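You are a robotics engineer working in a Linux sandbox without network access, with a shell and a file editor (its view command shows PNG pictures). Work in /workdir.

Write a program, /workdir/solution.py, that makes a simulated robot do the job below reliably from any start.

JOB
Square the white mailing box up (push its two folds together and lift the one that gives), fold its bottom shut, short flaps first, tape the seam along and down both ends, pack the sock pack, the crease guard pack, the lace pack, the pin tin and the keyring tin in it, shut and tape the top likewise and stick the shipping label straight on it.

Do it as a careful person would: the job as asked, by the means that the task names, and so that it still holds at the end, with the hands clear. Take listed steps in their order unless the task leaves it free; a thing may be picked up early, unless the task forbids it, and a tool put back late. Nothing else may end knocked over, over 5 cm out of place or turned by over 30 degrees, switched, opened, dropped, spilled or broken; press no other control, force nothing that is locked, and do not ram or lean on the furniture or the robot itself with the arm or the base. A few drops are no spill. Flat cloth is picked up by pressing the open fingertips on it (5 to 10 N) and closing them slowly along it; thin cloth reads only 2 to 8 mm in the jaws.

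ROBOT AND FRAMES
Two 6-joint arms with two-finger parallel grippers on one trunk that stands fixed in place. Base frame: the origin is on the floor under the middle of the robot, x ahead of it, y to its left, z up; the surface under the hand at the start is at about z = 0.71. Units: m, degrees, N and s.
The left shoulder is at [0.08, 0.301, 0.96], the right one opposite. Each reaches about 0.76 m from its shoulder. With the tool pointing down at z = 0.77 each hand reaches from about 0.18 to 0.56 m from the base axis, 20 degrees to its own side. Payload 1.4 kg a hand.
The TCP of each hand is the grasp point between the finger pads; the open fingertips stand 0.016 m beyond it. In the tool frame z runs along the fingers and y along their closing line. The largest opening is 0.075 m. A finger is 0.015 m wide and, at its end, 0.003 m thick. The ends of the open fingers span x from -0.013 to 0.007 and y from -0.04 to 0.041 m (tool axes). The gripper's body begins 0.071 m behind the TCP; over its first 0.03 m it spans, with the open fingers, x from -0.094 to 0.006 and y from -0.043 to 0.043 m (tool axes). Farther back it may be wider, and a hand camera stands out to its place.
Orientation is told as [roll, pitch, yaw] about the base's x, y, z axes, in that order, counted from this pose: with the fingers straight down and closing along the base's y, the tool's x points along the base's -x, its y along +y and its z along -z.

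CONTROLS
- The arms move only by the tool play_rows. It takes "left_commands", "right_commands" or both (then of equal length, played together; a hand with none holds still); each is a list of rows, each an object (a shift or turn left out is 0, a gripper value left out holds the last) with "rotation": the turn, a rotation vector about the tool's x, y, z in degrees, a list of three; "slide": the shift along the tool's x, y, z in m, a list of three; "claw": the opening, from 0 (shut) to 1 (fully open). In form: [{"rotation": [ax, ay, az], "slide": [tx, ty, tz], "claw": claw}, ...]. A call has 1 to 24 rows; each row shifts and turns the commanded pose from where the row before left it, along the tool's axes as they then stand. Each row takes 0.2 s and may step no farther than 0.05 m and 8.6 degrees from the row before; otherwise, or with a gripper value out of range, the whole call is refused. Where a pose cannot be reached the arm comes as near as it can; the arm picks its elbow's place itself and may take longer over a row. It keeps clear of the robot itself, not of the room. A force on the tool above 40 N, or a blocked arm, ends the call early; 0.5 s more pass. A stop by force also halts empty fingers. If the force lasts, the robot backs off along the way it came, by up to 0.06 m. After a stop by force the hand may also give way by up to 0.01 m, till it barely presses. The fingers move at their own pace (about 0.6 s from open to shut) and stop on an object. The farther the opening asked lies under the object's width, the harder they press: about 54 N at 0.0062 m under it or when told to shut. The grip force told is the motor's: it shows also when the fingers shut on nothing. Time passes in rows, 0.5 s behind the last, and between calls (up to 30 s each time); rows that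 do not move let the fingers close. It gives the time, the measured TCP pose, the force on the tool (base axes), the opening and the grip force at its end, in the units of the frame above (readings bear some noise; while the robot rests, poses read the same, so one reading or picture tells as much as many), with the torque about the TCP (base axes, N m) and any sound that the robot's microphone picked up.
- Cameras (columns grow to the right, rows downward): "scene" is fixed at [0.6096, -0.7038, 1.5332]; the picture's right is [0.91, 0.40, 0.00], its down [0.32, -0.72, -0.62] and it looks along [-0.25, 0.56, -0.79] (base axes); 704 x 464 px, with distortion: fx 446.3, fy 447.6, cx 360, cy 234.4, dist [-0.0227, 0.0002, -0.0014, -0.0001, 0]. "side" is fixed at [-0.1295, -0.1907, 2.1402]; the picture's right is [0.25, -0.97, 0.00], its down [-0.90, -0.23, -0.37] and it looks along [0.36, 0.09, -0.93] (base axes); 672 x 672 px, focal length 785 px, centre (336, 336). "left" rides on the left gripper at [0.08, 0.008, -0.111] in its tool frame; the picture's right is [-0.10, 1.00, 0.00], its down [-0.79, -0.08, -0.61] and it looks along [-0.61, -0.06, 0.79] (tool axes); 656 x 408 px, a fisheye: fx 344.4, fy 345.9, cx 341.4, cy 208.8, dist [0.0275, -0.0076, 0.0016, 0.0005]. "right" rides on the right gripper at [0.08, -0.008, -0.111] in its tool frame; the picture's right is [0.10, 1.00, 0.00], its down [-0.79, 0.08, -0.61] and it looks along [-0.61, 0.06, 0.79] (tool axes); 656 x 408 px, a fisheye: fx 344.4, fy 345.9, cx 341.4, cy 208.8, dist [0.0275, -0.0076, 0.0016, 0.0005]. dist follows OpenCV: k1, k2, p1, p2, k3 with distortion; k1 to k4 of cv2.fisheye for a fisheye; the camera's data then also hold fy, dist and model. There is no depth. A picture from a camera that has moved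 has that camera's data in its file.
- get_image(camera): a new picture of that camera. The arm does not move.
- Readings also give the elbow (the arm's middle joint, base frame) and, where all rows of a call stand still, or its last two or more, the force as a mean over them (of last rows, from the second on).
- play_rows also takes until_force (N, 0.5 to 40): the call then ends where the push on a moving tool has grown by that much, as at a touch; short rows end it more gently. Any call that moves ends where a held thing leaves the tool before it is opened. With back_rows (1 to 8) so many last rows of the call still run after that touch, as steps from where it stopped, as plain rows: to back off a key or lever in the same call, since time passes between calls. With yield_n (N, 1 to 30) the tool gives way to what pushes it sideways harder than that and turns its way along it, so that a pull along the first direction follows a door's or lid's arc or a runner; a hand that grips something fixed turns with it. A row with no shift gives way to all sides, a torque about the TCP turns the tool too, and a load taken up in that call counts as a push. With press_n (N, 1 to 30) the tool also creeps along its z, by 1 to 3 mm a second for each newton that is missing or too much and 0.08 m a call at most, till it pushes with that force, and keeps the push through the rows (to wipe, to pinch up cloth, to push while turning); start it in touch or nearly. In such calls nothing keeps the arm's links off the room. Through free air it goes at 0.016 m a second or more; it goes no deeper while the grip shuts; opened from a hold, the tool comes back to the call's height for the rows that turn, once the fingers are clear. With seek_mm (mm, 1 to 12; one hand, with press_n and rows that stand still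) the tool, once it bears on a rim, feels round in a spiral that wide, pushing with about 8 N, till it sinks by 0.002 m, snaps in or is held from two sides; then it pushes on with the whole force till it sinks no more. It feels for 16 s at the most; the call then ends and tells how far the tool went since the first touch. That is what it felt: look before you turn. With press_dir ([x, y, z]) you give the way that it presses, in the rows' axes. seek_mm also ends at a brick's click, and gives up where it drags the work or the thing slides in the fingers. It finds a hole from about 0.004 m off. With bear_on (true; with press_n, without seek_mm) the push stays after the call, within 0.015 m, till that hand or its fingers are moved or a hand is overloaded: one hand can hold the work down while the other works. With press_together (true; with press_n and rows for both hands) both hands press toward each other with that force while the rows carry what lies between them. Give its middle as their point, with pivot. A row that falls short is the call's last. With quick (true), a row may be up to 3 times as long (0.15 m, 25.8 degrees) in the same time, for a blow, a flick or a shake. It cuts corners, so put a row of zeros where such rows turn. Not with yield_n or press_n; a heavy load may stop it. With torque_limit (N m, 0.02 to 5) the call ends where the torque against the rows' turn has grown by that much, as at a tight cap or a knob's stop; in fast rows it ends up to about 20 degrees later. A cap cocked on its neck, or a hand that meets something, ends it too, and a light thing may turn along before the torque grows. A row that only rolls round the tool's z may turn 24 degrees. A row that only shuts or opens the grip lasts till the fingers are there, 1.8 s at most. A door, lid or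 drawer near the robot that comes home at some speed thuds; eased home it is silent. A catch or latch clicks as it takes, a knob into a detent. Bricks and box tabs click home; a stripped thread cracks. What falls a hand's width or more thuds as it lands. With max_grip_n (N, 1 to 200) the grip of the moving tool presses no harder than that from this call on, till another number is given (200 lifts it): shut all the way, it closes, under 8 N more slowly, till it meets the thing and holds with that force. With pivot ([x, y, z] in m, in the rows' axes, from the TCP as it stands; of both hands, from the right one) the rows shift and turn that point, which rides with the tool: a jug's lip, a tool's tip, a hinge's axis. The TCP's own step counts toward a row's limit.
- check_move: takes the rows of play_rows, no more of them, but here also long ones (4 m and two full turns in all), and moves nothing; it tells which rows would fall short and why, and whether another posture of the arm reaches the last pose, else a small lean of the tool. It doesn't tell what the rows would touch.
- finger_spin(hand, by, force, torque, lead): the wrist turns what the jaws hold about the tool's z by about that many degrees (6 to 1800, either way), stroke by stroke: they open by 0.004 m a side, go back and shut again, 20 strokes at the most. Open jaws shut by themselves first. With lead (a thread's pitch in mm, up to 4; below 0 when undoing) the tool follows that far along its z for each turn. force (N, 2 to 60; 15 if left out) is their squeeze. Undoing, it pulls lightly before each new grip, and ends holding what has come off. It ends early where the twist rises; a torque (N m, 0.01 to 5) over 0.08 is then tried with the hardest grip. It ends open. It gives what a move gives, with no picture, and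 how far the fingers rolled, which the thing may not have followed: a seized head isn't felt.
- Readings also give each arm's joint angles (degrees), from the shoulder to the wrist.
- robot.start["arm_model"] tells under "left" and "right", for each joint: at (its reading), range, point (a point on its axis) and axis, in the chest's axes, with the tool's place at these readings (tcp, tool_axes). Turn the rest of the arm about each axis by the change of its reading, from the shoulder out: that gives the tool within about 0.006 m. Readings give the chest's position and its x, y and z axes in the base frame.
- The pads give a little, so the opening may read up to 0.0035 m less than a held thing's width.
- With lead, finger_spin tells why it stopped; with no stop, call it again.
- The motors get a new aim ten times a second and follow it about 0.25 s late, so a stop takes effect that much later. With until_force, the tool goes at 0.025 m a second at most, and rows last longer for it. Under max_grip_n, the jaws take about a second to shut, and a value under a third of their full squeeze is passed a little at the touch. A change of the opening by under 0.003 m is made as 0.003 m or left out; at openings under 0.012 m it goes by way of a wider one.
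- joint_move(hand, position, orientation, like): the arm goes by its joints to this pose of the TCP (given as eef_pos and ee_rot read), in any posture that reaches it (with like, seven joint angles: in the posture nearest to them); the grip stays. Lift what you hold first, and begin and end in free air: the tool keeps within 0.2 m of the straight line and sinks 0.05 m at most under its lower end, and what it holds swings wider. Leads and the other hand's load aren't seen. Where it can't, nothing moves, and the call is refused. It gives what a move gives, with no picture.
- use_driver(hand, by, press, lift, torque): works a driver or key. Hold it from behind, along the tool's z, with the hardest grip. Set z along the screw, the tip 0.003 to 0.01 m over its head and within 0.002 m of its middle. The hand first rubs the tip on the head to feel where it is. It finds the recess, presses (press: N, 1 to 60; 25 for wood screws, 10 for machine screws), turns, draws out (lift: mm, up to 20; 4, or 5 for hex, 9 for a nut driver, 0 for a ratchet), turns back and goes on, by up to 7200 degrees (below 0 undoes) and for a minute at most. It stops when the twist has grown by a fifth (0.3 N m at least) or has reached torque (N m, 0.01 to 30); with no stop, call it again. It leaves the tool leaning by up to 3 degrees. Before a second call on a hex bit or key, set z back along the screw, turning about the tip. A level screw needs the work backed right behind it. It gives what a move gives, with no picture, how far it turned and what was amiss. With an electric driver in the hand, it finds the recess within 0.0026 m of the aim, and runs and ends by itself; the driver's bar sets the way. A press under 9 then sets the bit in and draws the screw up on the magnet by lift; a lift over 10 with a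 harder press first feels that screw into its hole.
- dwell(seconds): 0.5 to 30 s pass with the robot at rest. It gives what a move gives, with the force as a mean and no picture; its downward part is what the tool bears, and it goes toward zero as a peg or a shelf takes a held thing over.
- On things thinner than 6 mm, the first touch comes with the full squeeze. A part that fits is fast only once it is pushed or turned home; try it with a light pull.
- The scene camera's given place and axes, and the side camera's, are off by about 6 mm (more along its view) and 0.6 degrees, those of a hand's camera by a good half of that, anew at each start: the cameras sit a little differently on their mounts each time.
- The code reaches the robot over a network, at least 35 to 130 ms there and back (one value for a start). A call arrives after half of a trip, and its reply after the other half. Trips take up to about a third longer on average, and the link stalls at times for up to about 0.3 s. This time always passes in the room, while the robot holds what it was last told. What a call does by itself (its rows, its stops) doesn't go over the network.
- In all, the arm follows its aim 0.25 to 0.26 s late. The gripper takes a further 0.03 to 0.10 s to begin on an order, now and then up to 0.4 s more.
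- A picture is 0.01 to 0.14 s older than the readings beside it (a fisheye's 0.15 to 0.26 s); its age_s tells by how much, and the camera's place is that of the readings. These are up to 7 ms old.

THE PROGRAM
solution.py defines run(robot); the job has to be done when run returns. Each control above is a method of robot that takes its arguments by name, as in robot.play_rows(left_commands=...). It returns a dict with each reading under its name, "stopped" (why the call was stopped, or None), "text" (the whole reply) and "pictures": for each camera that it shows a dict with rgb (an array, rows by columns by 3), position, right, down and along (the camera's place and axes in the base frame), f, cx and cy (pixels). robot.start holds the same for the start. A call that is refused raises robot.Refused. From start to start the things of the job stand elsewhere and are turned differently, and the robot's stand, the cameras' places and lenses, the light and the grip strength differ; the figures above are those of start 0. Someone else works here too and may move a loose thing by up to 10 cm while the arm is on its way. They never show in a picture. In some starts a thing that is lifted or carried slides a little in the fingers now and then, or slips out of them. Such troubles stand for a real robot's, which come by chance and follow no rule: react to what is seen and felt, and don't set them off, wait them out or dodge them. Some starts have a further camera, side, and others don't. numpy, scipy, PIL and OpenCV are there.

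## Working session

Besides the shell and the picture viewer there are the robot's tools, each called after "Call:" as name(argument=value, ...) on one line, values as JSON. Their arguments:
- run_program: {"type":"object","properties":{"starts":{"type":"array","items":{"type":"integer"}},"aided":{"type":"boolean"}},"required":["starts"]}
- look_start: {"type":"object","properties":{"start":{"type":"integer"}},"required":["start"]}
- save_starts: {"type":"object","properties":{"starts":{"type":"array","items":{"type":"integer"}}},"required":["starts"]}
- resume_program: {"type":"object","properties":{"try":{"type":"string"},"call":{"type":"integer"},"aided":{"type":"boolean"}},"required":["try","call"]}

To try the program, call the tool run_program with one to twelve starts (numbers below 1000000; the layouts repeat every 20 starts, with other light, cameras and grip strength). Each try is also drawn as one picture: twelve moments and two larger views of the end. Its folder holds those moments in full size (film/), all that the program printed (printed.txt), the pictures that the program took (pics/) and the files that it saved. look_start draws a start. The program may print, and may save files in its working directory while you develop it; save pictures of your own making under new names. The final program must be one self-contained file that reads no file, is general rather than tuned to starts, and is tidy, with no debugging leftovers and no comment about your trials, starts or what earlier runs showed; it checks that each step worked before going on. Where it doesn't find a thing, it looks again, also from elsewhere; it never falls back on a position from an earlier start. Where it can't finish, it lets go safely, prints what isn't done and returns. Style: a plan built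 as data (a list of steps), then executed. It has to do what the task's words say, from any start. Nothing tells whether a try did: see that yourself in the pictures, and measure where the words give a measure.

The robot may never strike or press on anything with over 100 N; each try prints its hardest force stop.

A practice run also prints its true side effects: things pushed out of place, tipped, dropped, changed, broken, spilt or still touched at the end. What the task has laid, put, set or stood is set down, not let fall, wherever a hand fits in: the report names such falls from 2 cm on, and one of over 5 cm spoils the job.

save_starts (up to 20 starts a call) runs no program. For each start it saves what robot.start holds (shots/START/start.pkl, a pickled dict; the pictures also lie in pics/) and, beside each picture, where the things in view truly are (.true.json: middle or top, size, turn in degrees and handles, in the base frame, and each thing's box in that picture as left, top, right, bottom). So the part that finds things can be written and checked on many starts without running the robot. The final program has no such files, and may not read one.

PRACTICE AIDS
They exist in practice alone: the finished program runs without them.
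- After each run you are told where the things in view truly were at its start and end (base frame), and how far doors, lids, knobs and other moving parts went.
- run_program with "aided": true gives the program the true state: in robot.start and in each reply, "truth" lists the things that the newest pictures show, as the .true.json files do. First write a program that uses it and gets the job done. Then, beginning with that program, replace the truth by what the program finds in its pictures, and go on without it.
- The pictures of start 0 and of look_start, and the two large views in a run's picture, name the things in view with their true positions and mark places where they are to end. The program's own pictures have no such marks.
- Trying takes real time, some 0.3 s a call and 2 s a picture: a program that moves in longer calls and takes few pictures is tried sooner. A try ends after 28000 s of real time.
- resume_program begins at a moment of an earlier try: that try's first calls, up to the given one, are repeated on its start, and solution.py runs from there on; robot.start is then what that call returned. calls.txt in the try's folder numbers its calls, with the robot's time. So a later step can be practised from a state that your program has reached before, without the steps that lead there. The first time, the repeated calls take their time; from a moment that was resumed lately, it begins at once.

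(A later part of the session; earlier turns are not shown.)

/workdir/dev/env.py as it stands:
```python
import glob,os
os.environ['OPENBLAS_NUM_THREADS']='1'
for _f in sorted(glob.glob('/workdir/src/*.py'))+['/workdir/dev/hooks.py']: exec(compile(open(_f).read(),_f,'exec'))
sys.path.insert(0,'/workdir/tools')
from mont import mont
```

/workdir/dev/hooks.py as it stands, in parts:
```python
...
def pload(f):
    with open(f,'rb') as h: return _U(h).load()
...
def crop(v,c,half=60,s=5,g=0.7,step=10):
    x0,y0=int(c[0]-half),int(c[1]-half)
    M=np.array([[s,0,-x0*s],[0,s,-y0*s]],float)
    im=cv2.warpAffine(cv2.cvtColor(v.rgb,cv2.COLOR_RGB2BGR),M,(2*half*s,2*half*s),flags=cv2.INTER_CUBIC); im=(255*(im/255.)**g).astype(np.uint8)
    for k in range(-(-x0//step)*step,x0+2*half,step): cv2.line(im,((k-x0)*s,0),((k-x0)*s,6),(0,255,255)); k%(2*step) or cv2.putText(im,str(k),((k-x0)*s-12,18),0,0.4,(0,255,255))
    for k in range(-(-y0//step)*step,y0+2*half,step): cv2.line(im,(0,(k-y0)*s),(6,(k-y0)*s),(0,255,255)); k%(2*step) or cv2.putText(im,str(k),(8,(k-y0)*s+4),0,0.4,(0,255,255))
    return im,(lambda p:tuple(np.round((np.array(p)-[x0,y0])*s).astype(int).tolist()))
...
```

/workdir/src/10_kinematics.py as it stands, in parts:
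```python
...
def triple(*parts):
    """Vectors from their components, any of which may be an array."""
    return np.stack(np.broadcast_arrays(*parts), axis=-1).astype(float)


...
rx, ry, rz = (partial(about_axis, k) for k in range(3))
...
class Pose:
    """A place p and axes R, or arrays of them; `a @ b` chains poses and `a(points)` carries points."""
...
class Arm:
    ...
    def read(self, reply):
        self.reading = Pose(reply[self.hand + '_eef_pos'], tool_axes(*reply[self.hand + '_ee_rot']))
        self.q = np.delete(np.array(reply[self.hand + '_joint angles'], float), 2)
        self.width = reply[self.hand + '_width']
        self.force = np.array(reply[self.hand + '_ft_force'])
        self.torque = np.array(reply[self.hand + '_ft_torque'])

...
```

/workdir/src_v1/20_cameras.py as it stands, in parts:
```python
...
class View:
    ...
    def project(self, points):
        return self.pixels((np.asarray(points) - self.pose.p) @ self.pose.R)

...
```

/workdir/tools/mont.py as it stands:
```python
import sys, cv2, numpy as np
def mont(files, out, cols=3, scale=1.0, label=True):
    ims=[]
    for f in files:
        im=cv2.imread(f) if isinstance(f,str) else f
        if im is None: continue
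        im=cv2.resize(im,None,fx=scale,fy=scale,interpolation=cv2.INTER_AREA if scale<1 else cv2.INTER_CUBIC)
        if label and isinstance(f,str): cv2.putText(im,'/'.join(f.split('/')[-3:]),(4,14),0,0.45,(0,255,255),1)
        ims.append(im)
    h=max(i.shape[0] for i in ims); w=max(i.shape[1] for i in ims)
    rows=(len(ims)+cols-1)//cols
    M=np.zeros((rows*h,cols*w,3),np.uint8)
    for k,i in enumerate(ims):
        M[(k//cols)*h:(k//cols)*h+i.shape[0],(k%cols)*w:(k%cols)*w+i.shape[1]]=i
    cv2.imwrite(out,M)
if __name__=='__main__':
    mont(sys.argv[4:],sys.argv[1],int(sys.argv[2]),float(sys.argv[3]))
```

```bash
cd /workdir && ls runs/077_start40/pics | head -30; cat tools/v; cat src/30_body.py src/40_room.py
```

```text
582_scene.json
582_scene.png
583_side.json
583_side.png
585_right.json
585_right.png
587_right.json
587_right.png
589_right.json
589_right.png
601_left.json
601_left.png
602_right.json
602_right.png
603_scene.json
603_scene.png
612_scene.json
612_scene.png
613_side.json
613_side.png
644_scene.json
644_scene.png
645_side.json
645_side.png
#!/usr/bin/env python3
# tools/v cols scale idx... : montage of the latest run's saved views (views.pkl)
exec(open('/workdir/dev/env.py').read())
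d=os.environ.get('R') or sorted(glob.glob('/workdir/runs/*'))[-1]
V=pload(d+'/views.pkl'); idx=[int(i) for i in sys.argv[3:]] or range(len(V)); ims=[]
for i in idx:
    im=cv2.cvtColor(V[i].rgb,cv2.COLOR_RGB2BGR); g=float(os.environ.get('G',1)); im=(255*(im/255.)**g).astype(np.uint8)
    if V[i].name in('scene','side'): im=cv2.resize(im,None,fx=408/im.shape[0],fy=408/im.shape[0],interpolation=cv2.INTER_AREA)
    cv2.putText(im,'%d %s %s'%(i,V[i].name,getattr(V[i],'tag','')),(4,18),0,0.6,(0,255,255),2); ims.append(im)
mont(ims,'/workdir/view/a.png',int(sys.argv[1]),float(sys.argv[2])); print(len(V))


# ---------------------------------------------------------------- moving and looking

def straight(start, end, step=0.03, swing=6.0, least=1):
    """Poses along a straight line, without the first."""
    distance, angle = start.gap(end)
    count = int(np.ceil(max(distance / step, angle / swing, least, 1)))
    return [start.toward(end, i / count) for i in range(1, count + 1)]


def stretched(path, count):
    """A path of joint angles spread over `count` rows, without its first point."""
    path = np.array(path)
    at = np.linspace(0, len(path) - 1, count + 1)[1:]
    return np.column_stack([np.interp(at, np.arange(len(path)), column) for column in path.T])


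class Body:
    """Both arms and all cameras. Poses given to it are true poses; it allows for friction and load."""

    def __init__(self, robot):
        self.robot = robot
        self.arms = {hand: Arm(hand, robot.start) for hand in HANDS}
        self.fixed = {name: View(name, data).pose for name, data in robot.start['pictures'].items() if name not in HANDS}
        self.interrupted = None
        self.heard = ''

    def call(self, control, **arguments):
        reply = getattr(self.robot, control)(**arguments)
        for arm in self.arms.values():
            arm.read(reply)
        self.heard = str(reply.get('heard'))
        return reply

    def pose(self, hand):
        return self.arms[hand].pose

    def goal(self, hand):
        return self.arms[hand].target

    def commands(self, hand, states):
        """Motor poses that bring the arm through states, a row each. The slow wrist joints are led."""
        arm, out = self.arms[hand], []
        pace = np.gradient(np.vstack([arm.goal, states[:, :6]]), axis=0)[1:]
        pace[-1] = 0
        for q, push, lead in zip(states[:, :6], states[:, 6:], np.clip(pace * JOINT_LAG, -4, 4)):
            arm.slide = np.clip(arm.slide + (q - arm.goal) / 0.3, -1, 1)
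            arm.goal, arm.push = q, push
            motors = q + lead + DEAD_BAND * arm.slide - arm.load(q, push) / STIFFNESS + arm.trim
            out.append(forward(hand, np.clip(motors, JOINT_LOW, JOINT_HIGH)))
        return out

    def play(self, goals, claw=None, rest=0, **options):
        """Run states, a row each, on one or both arms. False if the robot cut the move short."""
        count = max(len(path) for path in goals.values())
        goals = {hand: stretched([self.arms[hand].state, *path], count) for hand, path in goals.items()}
        parts = np.array_split(np.arange(count), int(np.ceil((count + rest) / 22)))
        for part in parts:
            rows = self.rows({hand: path[part] for hand, path in goals.items()})
            for hand in rows:
                rows[hand] += [{} for _ in range(rest if part is parts[-1] else 0)]
                if claw is not None:
                    rows[hand][0]['claw'] = float(np.clip((claw[hand] if isinstance(claw, dict) else claw) / 0.075, 0, 1))
            if not self.send(rows, **options):
                return False
        return True

    def rows(self, goals):
        aims = {hand: [self.arms[hand].aim] + self.commands(hand, path) for hand, path in goals.items()}
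        rows = {hand: [] for hand in goals}
        for steps in zip(*(zip(a, a[1:]) for a in aims.values())):
            gaps = [start.gap(end) for start, end in steps]
            parts = max(1, *(int(np.ceil(max(distance / 0.048, angle / 8.4))) for distance, angle in gaps))
            for hand, (start, end) in zip(aims, steps):
                between = [start.toward(end, k / parts) for k in range(parts)] + [end]
                for before, after in zip(between, between[1:]):
                    change = before.inverse() @ after
                    rows[hand].append({'slide': change.p.tolist(), 'rotation': turn_vector(change.R).tolist()})
                self.arms[hand].aim = end
        return rows

    def send(self, rows, **options):
        for first in range(0, max(map(len, rows.values())), 24):
            reply = self.call('play_rows', **{h + '_commands': r[first:first + 24] for h, r in rows.items()}, **options)
            short = [f'{key}: {value}' for key, value in reply.items() if 'out of reach' in key or 'short' in key]
            if reply['stopped'] or short:
                self.interrupted = reply['stopped'] or short[0]
                for hand in rows:
                    self.take_up(hand)
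                return False
        return True

    def must(self, finished):
        if not finished:
            raise Failed(f'a move was cut short ({self.interrupted})')

    def take_up(self, hand):
        """Make the robot's commanded pose known again after it changed it by itself."""
        arm = self.arms[hand]
        reply = self.call('dwell', seconds=0.5)
        arm.aim, arm.goal, arm.push, arm.trim, arm.slide = arm.reading, arm.q, np.zeros(3), np.zeros(6), np.zeros(6)
        try:
            self.call('joint_move', hand=hand, position=list(reply[hand + '_eef_pos']),
                      orientation=list(reply[hand + '_ee_rot']), like=list(reply[hand + '_joint angles']))
        except self.robot.Refused:
            pass

    def states(self, hand, poses, push=(0, 0, 0)):
        """The arm's states for poses and for one force, or a force for each pose."""
        poses = list(poses)
        states = np.array([self.arms[hand].solve(*pair) for pair in zip(poses, np.broadcast_to(push, (len(poses), 3)))])
        if joint_margin(states[:, :6]).min() < -1.5:
            raise Failed(f'the {hand} hand cannot reach where it has to go')
        return states

    def follow(self, paths, push={}, **options):
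        """Run tool poses, a row each."""
        return self.play({hand: self.states(hand, poses, push.get(hand, 0 * Z)) for hand, poses in paths.items()}, **options)

    def move(self, targets, push={}, step=0.03, swing=6.0, **options):
        """Straight lines to the targets, on which the pushes change evenly to the given ones."""
        change = max(np.linalg.norm(push.get(hand, 0 * Z) - self.arms[hand].push) for hand in targets)
        paths = {hand: straight(self.goal(hand), pose, step, swing, change / 3) for hand, pose in targets.items()}
        ramps = {hand: stretched([self.arms[hand].push, push.get(hand, 0 * Z)], len(path)) for hand, path in paths.items()}
        return self.follow(paths, ramps, **options)

    def swing(self, targets, **options):
        """To the targets with every joint turning evenly."""
        paths = {}
        for hand, pose in targets.items():
            start, end = self.arms[hand].state, self.states(hand, [pose])[0]
            paths[hand] = stretched([start, end], max(1, int(np.ceil(np.max(np.abs(end - start)[:6] / JOINT_PACE)))))
        return self.play(paths, **options)

    def withdraw(self, shifts, **options):
        """Ease off what the hands push, then move them away."""
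        self.move({hand: self.goal(hand) for hand in shifts})
        return self.move({hand: self.goal(hand).shifted(shift) for hand, shift in shifts.items()}, step=0.01, **options)

    def stay(self, hands, **options):
        return self.play({hand: [self.arms[hand].state] for hand in hands}, **options)

    def settle(self, hands, within=0.0015, tries=4):
        """Correct the commands until the joints stand at their goals. True if they do."""
        self.stay(hands, rest=1)
        for _ in range(tries):
            off = []
            for hand in hands:
                arm = self.arms[hand]
                distance, angle = forward(hand, arm.goal).gap(arm.reading)
                if distance > within or angle > 400 * within:
                    miss = np.clip(arm.goal - arm.q, -6, 6)
                    fix = np.abs(miss) > 0.15
                    arm.trim = arm.trim + 0.85 * miss * fix
                    arm.slide = np.where(fix, np.sign(miss), arm.slide)
                    off.append(hand)
            if not off:
                return True
            self.stay(off, rest=2)
        return False

    def grip(self, hands, width, force=200):
        self.stay(hands, claw=width, rest=4, max_grip_n=force)

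    def look(self, name):
        view = View(name, self.robot.get_image(camera=name)['pictures'][name])
        if name in self.fixed:
            view.pose = self.fixed[name]
        elif self.arms[name].mount is not None:
            view.pose = self.pose(name) @ self.arms[name].mount
        return view


def placed(hand, x, y, z, roll=0.0, pitch=0.0, yaw=0.0):
    """A pose given for the left hand, mirrored for the right one."""
    s = SIDE[hand]
    return Pose((x, s * y, z), tool_axes(s * roll, pitch, s * yaw))


OUTER_VIEWS = [(0.30, 0.42, 0.98, 0, 0, 0), (0.38, 0.44, 0.91, 0, 10, -55), (0.30, 0.32, 0.92, -40, -15, -30),
               (0.39, 0.36, 0.90, 10, 8, 25), (0.33, 0.36, 1.08, 0, -45, -25)]
INNER_VIEWS = [(0.30, 0.10, 0.98, 0, 0, 0), (0.33, 0.05, 0.91, -5, 0, -85), (0.33, 0.24, 0.98, 35, -25, 10),
               (0.35, 0.10, 0.90, 5, 0, 35), (0.30, 0.12, 0.95, -35, -10, 10)]
REST = (0.27, 0.45, 0.99, 0, -5, -15)


def survey(body):
    """Photograph the table from many postures and calibrate the arms by it. Gives the pictures."""
    shots = []
    body.swing({hand: placed(hand, *REST) for hand in HANDS}, claw=0.075)
    for inner in HANDS:
        for near, far in zip(INNER_VIEWS, OUTER_VIEWS):
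            body.swing({inner: placed(inner, *near), OTHER[inner]: placed(OTHER[inner], *far)}, rest=5)
            for hand, arm in body.arms.items():
                shots.append((body.look(hand), arm.link_angles(), arm.reading))
        body.swing({hand: placed(hand, *REST) for hand in HANDS})
    calibrate(body.arms, shots)
    return [view for view, _, _ in shots]


# ---------------------------------------------------------------- shapes of the box, the arms and the room

CARD = 0.0035
LENGTH, WIDTH, HEIGHT, FLAP = 0.24, 0.17, 0.101, 0.0865
LEFT, RIGHT, NEAR, FAR = (1, 0), (-1, 0), (0, 1), (0, -1)
SHORT_SIDES, LONG_SIDES = (LEFT, RIGHT), (NEAR, FAR)
DECK = (HEIGHT + CARD) / 2


class Block:
    def __init__(self, pose, size):
        self.pose, self.half = pose, np.array(size, float) / 2

    def moved(self, pose):
        return Block(pose @ self.pose, 2 * self.half)

    def points(self, spacing=0.03):
        counts = 2 + (2 * self.half / spacing).astype(int)
        return self.pose(triple(*np.meshgrid(*map(np.linspace, -self.half, self.half, counts))).reshape(-1, 3))


def block_between(low, high):
    return Block(Pose((np.array(low) + high) / 2), np.array(high) - low)


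def distances(blocks, points):
    """Signed distance of each point from the nearest block."""
    nearest = np.ones(points.shape[:-1])
    for block in blocks:
        beyond = np.abs((points - block.pose.p) @ block.pose.R) - block.half
        x, y, z = np.moveaxis(beyond, -1, 0)
        outside = np.sqrt(np.maximum(x, 0) ** 2 + np.maximum(y, 0) ** 2 + np.maximum(z, 0) ** 2)
        nearest = np.minimum(nearest, outside + np.minimum(np.maximum(np.maximum(x, y), z), 0))
    return nearest


class Box:
    """The mailing box. Its pose lies in its middle, with x along the length and z through the open ends.

    A side is (±1, 0) for a short wall and (0, ±1) for a long one; an end is -1 or 1, along z.
    `corner` is the angle between the walls, and a flap's angle is 0 when it is straight and 90 when it is shut."""

    def __init__(self, pose, corner=90.0):
        self.pose, self.corner = pose, corner
        self.flaps = {(side, end): 0.0 for side in SHORT_SIDES + LONG_SIDES for end in (-1, 1)}

    def at(self, pose):
        other = Box(pose, self.corner)
        other.flaps = dict(self.flaps)
        return other

    def folded(self, sides, angle, end=1):
        other = self.at(self.pose)
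        other.flaps.update({(side, end): angle for side in sides})
        return other

    def upright(self):
        """The same box, told with its z up and its x to the left."""
        x, z = np.sign(self.pose.R[1, 0]), np.sign(self.pose.R[2, 2])
        other = Box(self.pose @ Pose(R=np.diag([x, x * z, z])), 90 + z * (self.corner - 90))
        other.flaps = {(side, end): self.flaps[(x * side[0], x * z * side[1]), z * end] for side, end in self.flaps}
        return other

    def wall(self, side):
        """The middle of a wall's inner face, with x along the wall and y outward; its length and its height."""
        across = vec(cos(self.corner), sin(self.corner), 0)
        along = across * side[0] if side[0] else -X * side[1]
        centre = side[0] * LENGTH / 2 * X + side[1] * WIDTH / 2 * across
        frame = Pose(centre, np.column_stack([-along, cross(Z, -along), Z]))
        return self.pose @ frame, WIDTH if side[0] else LENGTH, HEIGHT - 2 * CARD * abs(side[0])

    def flap(self, side, end, angle=None):
        """The middle of a flap's crease, with x along the crease, y outward and z toward the flap's edge."""
        frame, _, height = self.wall(side)
        angle = self.flaps[side, end] if angle is None else angle
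        return frame @ Pose((0, CARD / 2, end * height / 2), ry(90 - 90 * end) @ rx(angle))

    def blocks(self):
        out = []
        for side in SHORT_SIDES + LONG_SIDES:
            frame, length, height = self.wall(side)
            out.append(Block(frame @ Pose(CARD / 2 * Y), (length, CARD, height)))
            out += [Block(self.flap(side, end) @ Pose(FLAP / 2 * Z), (length, CARD, FLAP)) for end in (-1, 1)]
        return out

    def points(self):
        return np.vstack([block.points() for block in self.blocks()])


ROBOT_BLOCKS = [block_between((-0.2, -0.38, 0.76), (0.165, 0.38, 0.87)), block_between((-0.2, -0.08, 0.7), (0.08, 0.08, 1.7))]
# Balls that fill the hand, as x, y, z in the tool's axes and a radius; a finger's y counts from its pad.
FINGER_BALLS = np.array([(-0.009, 0.001, 0.012, 0.004), (0.003, 0.001, 0.012, 0.004), (-0.014, 0.005, -0.006, 0.006),
                         (0.002, 0.005, -0.006, 0.006), (-0.027, 0.01, -0.03, 0.01), (-0.002, 0.01, -0.03, 0.01),
                         (-0.073, 0.017, -0.06, 0.014), (-0.04, 0.017, -0.06, 0.014), (-0.006, 0.017, -0.06, 0.014)])
HAND_BALLS = np.array([(x, y, -0.085, 0.016) for x in (-0.08, -0.044, -0.008) for y in (-0.03, 0.03)]
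                      + [(-0.044, 0, z, 0.033) for z in (-0.11, -0.14, -0.175)] + [(0.025, 0, -0.11, 0.012), (0.08, 0, -0.111, 0.023)])
TIP_BALLS = 8


class Balls:
    """Balls that fill a thing: their centres, for one or many of its poses, and their radii."""

    def __init__(self, centres, radii):
        self.centres, self.radii = centres, radii

    def without_tips(self):
        return Balls(self.centres[..., TIP_BALLS:, :], self.radii[TIP_BALLS:])

    def seen_from(self, pose):
        back = pose.inverse()
        return Balls(self.centres @ np.swapaxes(back.R, -1, -2) + back.p[..., None, :], self.radii)

    def clear_of(self, blocks):
        return np.min(distances(blocks, self.centres) - self.radii, axis=-1)

    def apart_from(self, other):
        a, b = self.centres, other.centres
        squares = dot(a, a)[..., None] + dot(b, b)[..., None, :] - 2 * a @ np.swapaxes(b, -1, -2)
        return np.min(np.sqrt(np.maximum(squares, 0)) - self.radii[:, None] - other.radii, axis=(-1, -2))


def arm_balls(arm, q, width, held=None):
    """An arm from the fingertips to the elbow, with the balls of a held thing (tool axes and radius)."""
    tool, points, axes = chain(arm.hand, q + arm.offsets)
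    fingers = np.repeat(FINGER_BALLS + (0, width / 2, 0, 0), 2, axis=0)
    fingers[::2, 1] *= -1
    hand = np.vstack([fingers, HAND_BALLS] + ([] if held is None else [held]))
    elbow, wrist, neck = (points[..., k:k + 1, :] for k in (2, 3, 4))
    centres = np.concatenate([hand[:, :3] @ np.swapaxes(tool.R, -1, -2) + tool.p[..., None, :],
                              neck + 0.066 * SIDE[arm.hand] * axes[..., 4:5, :], (neck + wrist) / 2,
                              wrist + np.linspace(0, 1, 6)[:, None] * (elbow - wrist)], axis=-2)
    return Balls(centres @ arm.base.R.T + arm.base.p, np.concatenate([hand[:, 3], [0.04, 0.04], np.full(6, 0.046)]))


def touching(point, inward, R, width=0.0):
    """The tool pose whose fingertips, centred on a point of a surface, just touch that surface."""
    reach = 0.01 * np.abs(dot(R[..., 0], inward)) + (width / 2 + 0.003) * np.abs(dot(R[..., 1], inward))
    return Pose(point - rotated(R, TIP) - times(reach, inward), R)


def search(score, low, high, count=500, rounds=7):
    """The parameters between low and high with the best score, and that score. score takes rows of parameters."""
    random = np.random.default_rng(0)
    low, high = np.array(low, float), np.array(high, float)
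    tried = random.uniform(low, high, (3 * count, len(low)))
    scores = score(tried)
    for k in range(rounds):
        best = np.argsort(-scores)[:max(3, 24 >> k)]
        fresh = tried[random.choice(best, count)] + random.normal(size=(count, len(low))) * (high - low) * 0.12 * 0.68 ** k
        fresh = np.clip(fresh, low, high)
        tried, scores = np.vstack([tried[best], fresh]), np.concatenate([scores[best], score(fresh)])
    return tried[np.argmax(scores)], scores.max()
```

```bash
cd /workdir && G=0.7 tools/v 2 0.9 2 3 4 10
```

```text
12
```

View /workdir/view/a.png

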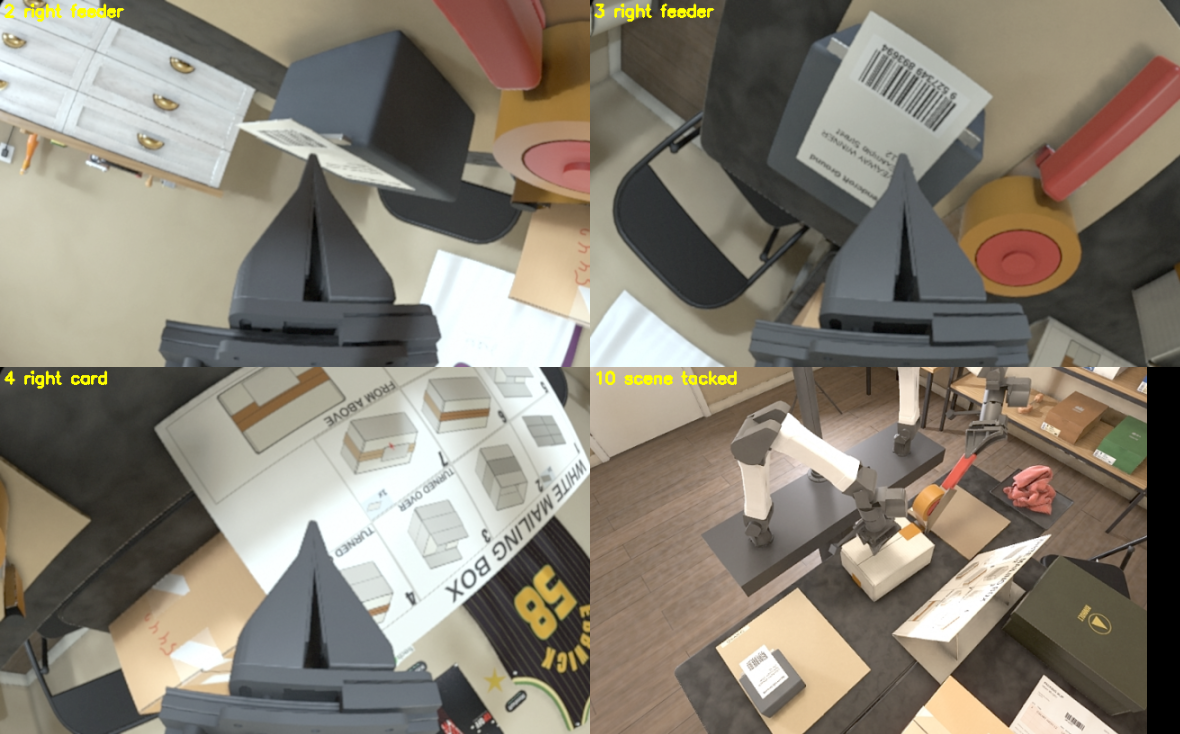

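```bash
cd /workdir && cat > /tmp/a.py <<'E'
exec(open('/workdir/dev/env.py').read())
V=pload('runs/077_start40/views.pkl')
v=V[4]
# rectify card plane
P=Pose((0.50,0.03,0.71),ry(32))
s=2500
ys,zs=np.meshgrid(np.linspace(0.0,-0.22,550),np.linspace(0.2,0.0,500))
pts=P(triple(0*ys,ys,zs))
px=v.project(pts).astype(np.float32)
a=cv2.remap(cv2.cvtColor(v.rgb,cv2.COLOR_RGB2BGR),px[...,0],px[...,1],cv2.INTER_CUBIC)
v=V[2]
im,_=crop(v,(340,160),half=100,s=3,g=0.6,step=20)
b=cv2.resize(im,(500,500))
cv2.imwrite('view/a.png',np.hstack([a,b]))
E
python3 /tmp/a.py
```

```text
(no output)
```

View /workdir/view/a.png

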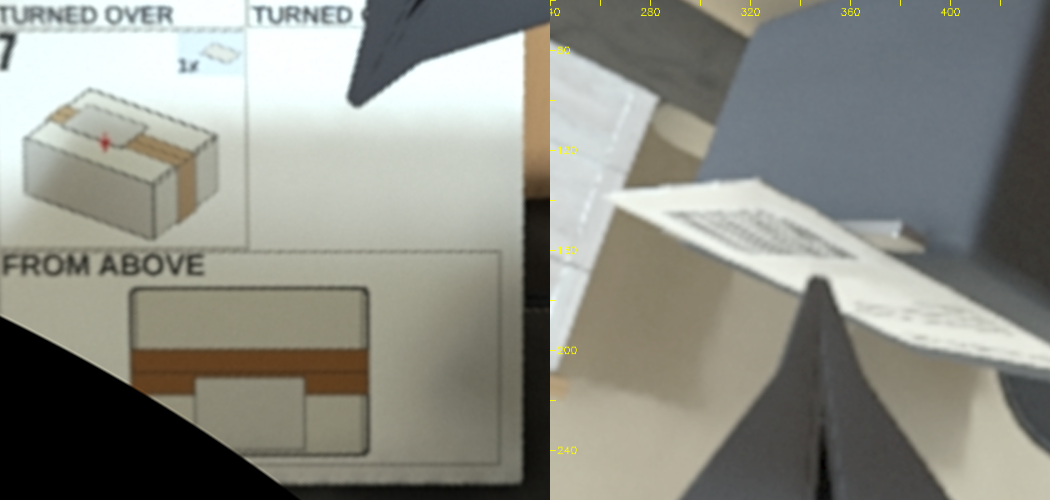

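```bash
cd /workdir && cat src/10_kinematics.py | sed -n 95,284p; cat dev/env.py; cat dev/t1.py
```

```text
class Pose:
    """A place p and axes R, or arrays of them; `a @ b` chains poses and `a(points)` carries points."""

    def __init__(self, p=(0, 0, 0), R=np.eye(3)):
        self.p, self.R = np.array(p, float), R

    def __matmul__(self, other):
        return Pose(self(other.p), self.R @ other.R)

    def __call__(self, points):
        return rotated(self.R, points) + self.p

    def __getitem__(self, index):
        shape = np.broadcast_shapes(self.p.shape[:-1], self.R.shape[:-2])
        return Pose(np.broadcast_to(self.p, shape + (3,))[index], np.broadcast_to(self.R, shape + (3, 3))[index])

    def axis(self, k):
        return self.R[..., k]

    def inverse(self):
        back = np.swapaxes(self.R, -1, -2)
        return Pose(-rotated(back, self.p), back)

    def shifted(self, by):
        return Pose(self.p + by, self.R)

    def turned(self, R, about):
        return Pose(about + rotated(R, self.p - about), R @ self.R)

    def toward(self, other, share):
        return Pose(self.p + share * (other.p - self.p), self.R @ turn(share * turn_vector(self.R.T @ other.R)))

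    def gap(self, other):
        angle = np.degrees(np.arccos(np.clip((np.sum(self.R * other.R) - 1) / 2, -1, 1)))
        return np.linalg.norm(self.p - other.p), angle


def joined(*poses):
    """Arrays of poses, one after the other along their last axis."""
    parts = [pose[:] for pose in poses]
    return Pose(np.concatenate([part.p for part in parts], axis=-2), np.concatenate([part.R for part in parts], axis=-3))


def tool_axes(roll=0.0, pitch=0.0, yaw=0.0):
    return rz(yaw) @ ry(pitch) @ rx(roll) @ np.diag([-1.0, 1.0, -1.0])


def axes_from(z, x):
    """Axes with the given z, and with x on the side of the given x."""
    z = unit(np.asarray(z, float))
    y = unit(cross(z, np.asarray(x, float)))
    return triple(cross(y, z), y, z)


# ---------------------------------------------------------------- the arms

JOINT_LOW = vec(-148, -88, 16, -87, 3, -117)
JOINT_HIGH = vec(173, 118, 174, 87, 177, 117)
JOINT_PACE = vec(5, 4, 4, 7, 7, 7)
JOINT_LAG = vec(0, 0, 0, 1.2, 1.2, 1.2)
STIFFNESS = np.radians(vec(80, 80, 80, 10, 10, 10))
DEAD_BAND = vec(0.25, 0.95, 0.85, 0.7, 0.8, 0.55)
FLEX = vec(0.03, 0.05, 0.03, 0.47, 0.7, 0.5)
BACKLASH = vec(0.16, 0.05, 0.02, 0.02, 0.08, 0.05)
TIP = vec(-0.003, 0, 0.016)
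FLANGE_TO_TCP = vec(0.1663, 0, -0.044)
FLANGE_TO_TOOL = np.array([[0, 0, 1.0], [0, 1, 0], [-1, 0, 0]])


def shoulder(hand):
    return vec(0.06, 0.3 * SIDE[hand], 0.96)


def chain(hand, q):
    """The tool's pose, and a point on each joint's axis and that axis."""
    s = SIDE[hand]
    q = np.moveaxis(q, -1, 0)
    base = rz(-s * q[0])
    upper = base @ ry(q[1])
    fore = base @ ry(q[1] + q[2] - 90)
    wrist = base @ ry(q[1] + q[2] + q[3] - 90)
    neck = wrist @ rz(s * (q[4] - 90))
    flange = neck @ rx(-s * q[5])
    links = shoulder(hand), 0.02 * base[..., 0], 0.264 * upper[..., 2], fore @ vec(0.245, 0, 0.06), 0.074 * wrist[..., 0], 0 * Z
    points = np.cumsum(np.swapaxes(triple(*links), -1, -2), axis=-2)
    axes = triple(-s * Z, base[..., 1], base[..., 1], base[..., 1], s * wrist[..., 2], -s * neck[..., 0])
    return Pose(points[..., 5, :] + flange @ FLANGE_TO_TCP, flange @ FLANGE_TO_TOOL), points, np.swapaxes(axes, -1, -2)


def forward(hand, q):
    return chain(hand, q)[0]


def inverse(hand, pose):
    """Joint angles for a tool pose; out of reach they lie beyond the joints' limits."""
    s = SIDE[hand]
    flange = pose.R @ FLANGE_TO_TOOL.T
    centre = pose.p - flange @ FLANGE_TO_TCP - shoulder(hand)
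    yaw = heading(centre)
    M = rz(-yaw) @ flange
    swing = np.degrees(np.arcsin(np.clip(M[..., 1, 0], -1, 1)))
    pitch = wrap(angle_of(M[..., 0, 0], -M[..., 2, 0]) - 60) + 60
    out = np.hypot(centre[..., 0], centre[..., 1]) - 0.02 - 0.074 * cos(pitch)
    up = centre[..., 2] + 0.074 * sin(pitch)
    upper, fore = 0.264, np.hypot(0.245, 0.06)
    c = (out ** 2 + up ** 2 - upper ** 2 - fore ** 2) / (2 * upper * fore)
    bend = np.degrees(np.arccos(np.clip(c, -1, 1)) - np.arccosh(np.maximum(c, 1)))
    lean = angle_of(up, out) - angle_of(upper + fore * cos(bend), fore * sin(bend))
    elbow = bend + angle_of(0.245, 0.06)
    return triple(-s * yaw, lean, elbow, pitch - lean - elbow + 90, 90 + s * swing, -s * angle_of(M[..., 1, 1], -M[..., 1, 2]))


def joint_margin(q):
    return np.minimum(q - JOINT_LOW, JOINT_HIGH - q).min(axis=-1)


def joint_torques(hand, q, forces):
    """Torques of forces (base axes) at points (tool axes) about the six joints."""
    tool, points, axes = chain(hand, q)
    return sum((np.sum(cross(tool(at) - points, force) * axes, axis=1) for at, force in forces), np.zeros(6))


def own_weight_torques(hand, q):
    tool, points, axes = chain(hand, q)
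    centres = np.vstack([(points[1:4] + points[2:5]) / 2, points[4] + 0.04 * tool.R[:, 2], tool((-0.029, 0, -0.09))])
    weights = np.triu(np.ones((6, 6)))[:, 1:] * vec(11.8, 9.8, 3.9, 3.4, 5.9)
    levers = weights @ centres - weights.sum(axis=1)[:, None] * points
    return np.sum(cross(levers, -Z) * axes, axis=1)


class Arm:
    """What is known of one arm: its calibration, its readings, its last command and its load.

    A state of the arm is six joint angles and the force with which its point of contact pushes."""

    def __init__(self, hand, reply):
        self.hand = hand
        self.offsets = np.zeros(6)
        self.base = Pose()
        self.mount = None
        self.carried = []
        self.contact, self.push = TIP, np.zeros(3)
        self.trim = np.zeros(6)
        self.slide = np.zeros(6)
        self.read(reply)
        self.aim = self.reading
        self.goal = self.q

    def read(self, reply):
        self.reading = Pose(reply[self.hand + '_eef_pos'], tool_axes(*reply[self.hand + '_ee_rot']))
        self.q = np.delete(np.array(reply[self.hand + '_joint angles'], float), 2)
        self.width = reply[self.hand + '_width']
        self.force = np.array(reply[self.hand + '_ft_force'])
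        self.torque = np.array(reply[self.hand + '_ft_torque'])

    @property
    def state(self):
        return np.r_[self.goal, self.push]

    def load(self, q, push):
        """Joint torques from what the hand carries and from the force with which it pushes."""
        return joint_torques(self.hand, q, self.carried + [(self.contact, -push)])

    def sag(self, q, push):
        return FLEX * (own_weight_torques(self.hand, q) + self.load(q, push))

    def link_angles(self):
        return self.q + self.sag(self.q, self.push) - BACKLASH * self.slide

    @property
    def pose(self):
        return self.base @ forward(self.hand, self.link_angles() + self.offsets)

    @property
    def target(self):
        return self.base @ forward(self.hand, self.goal + self.offsets + self.sag(self.goal, self.push))

    @property
    def miss(self):
        """How far the point of contact is from where it was sent."""
        return self.pose(self.contact) - self.target(self.contact)

    def roughly(self, poses):
        return inverse(self.hand, self.base.inverse() @ poses) - self.offsets

    def solve(self, pose, push=np.zeros(3)):
        """The state that puts the tool at a pose while it pushes with this force."""
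        q = self.roughly(pose)
        return np.r_[q - self.sag(q, push), push]
import glob,os
os.environ['OPENBLAS_NUM_THREADS']='1'
for _f in sorted(glob.glob('/workdir/src/*.py'))+['/workdir/dev/hooks.py']: exec(compile(open(_f).read(),_f,'exec'))
sys.path.insert(0,'/workdir/tools')
from mont import mont
exec(open('/workdir/dev/env.py').read()); exec(open('/workdir/dev/x30.py').read())
b=dry('/workdir/runs/076_start40',522); b.box=b.box.folded(SHORT_SIDES,90.).folded(LONG_SIDES,52.); print(b.things['gun'].pose.p)
for tag,t,d,az,el in (('feeder',(.34,-.512,.78),.2,120,15),('feeder',(.34,-.512,.78),.22,130,25),('feeder',(.36,-.512,.79),.18,180,60),('card',(.57,-.1,.82),.27,190,35)): print(gaze(b.body,'right',t,d,az,el,px=(330,130))[0])
t=time.time(); go(b,False); print(b.body.robot.worst,time.time()-t)
```

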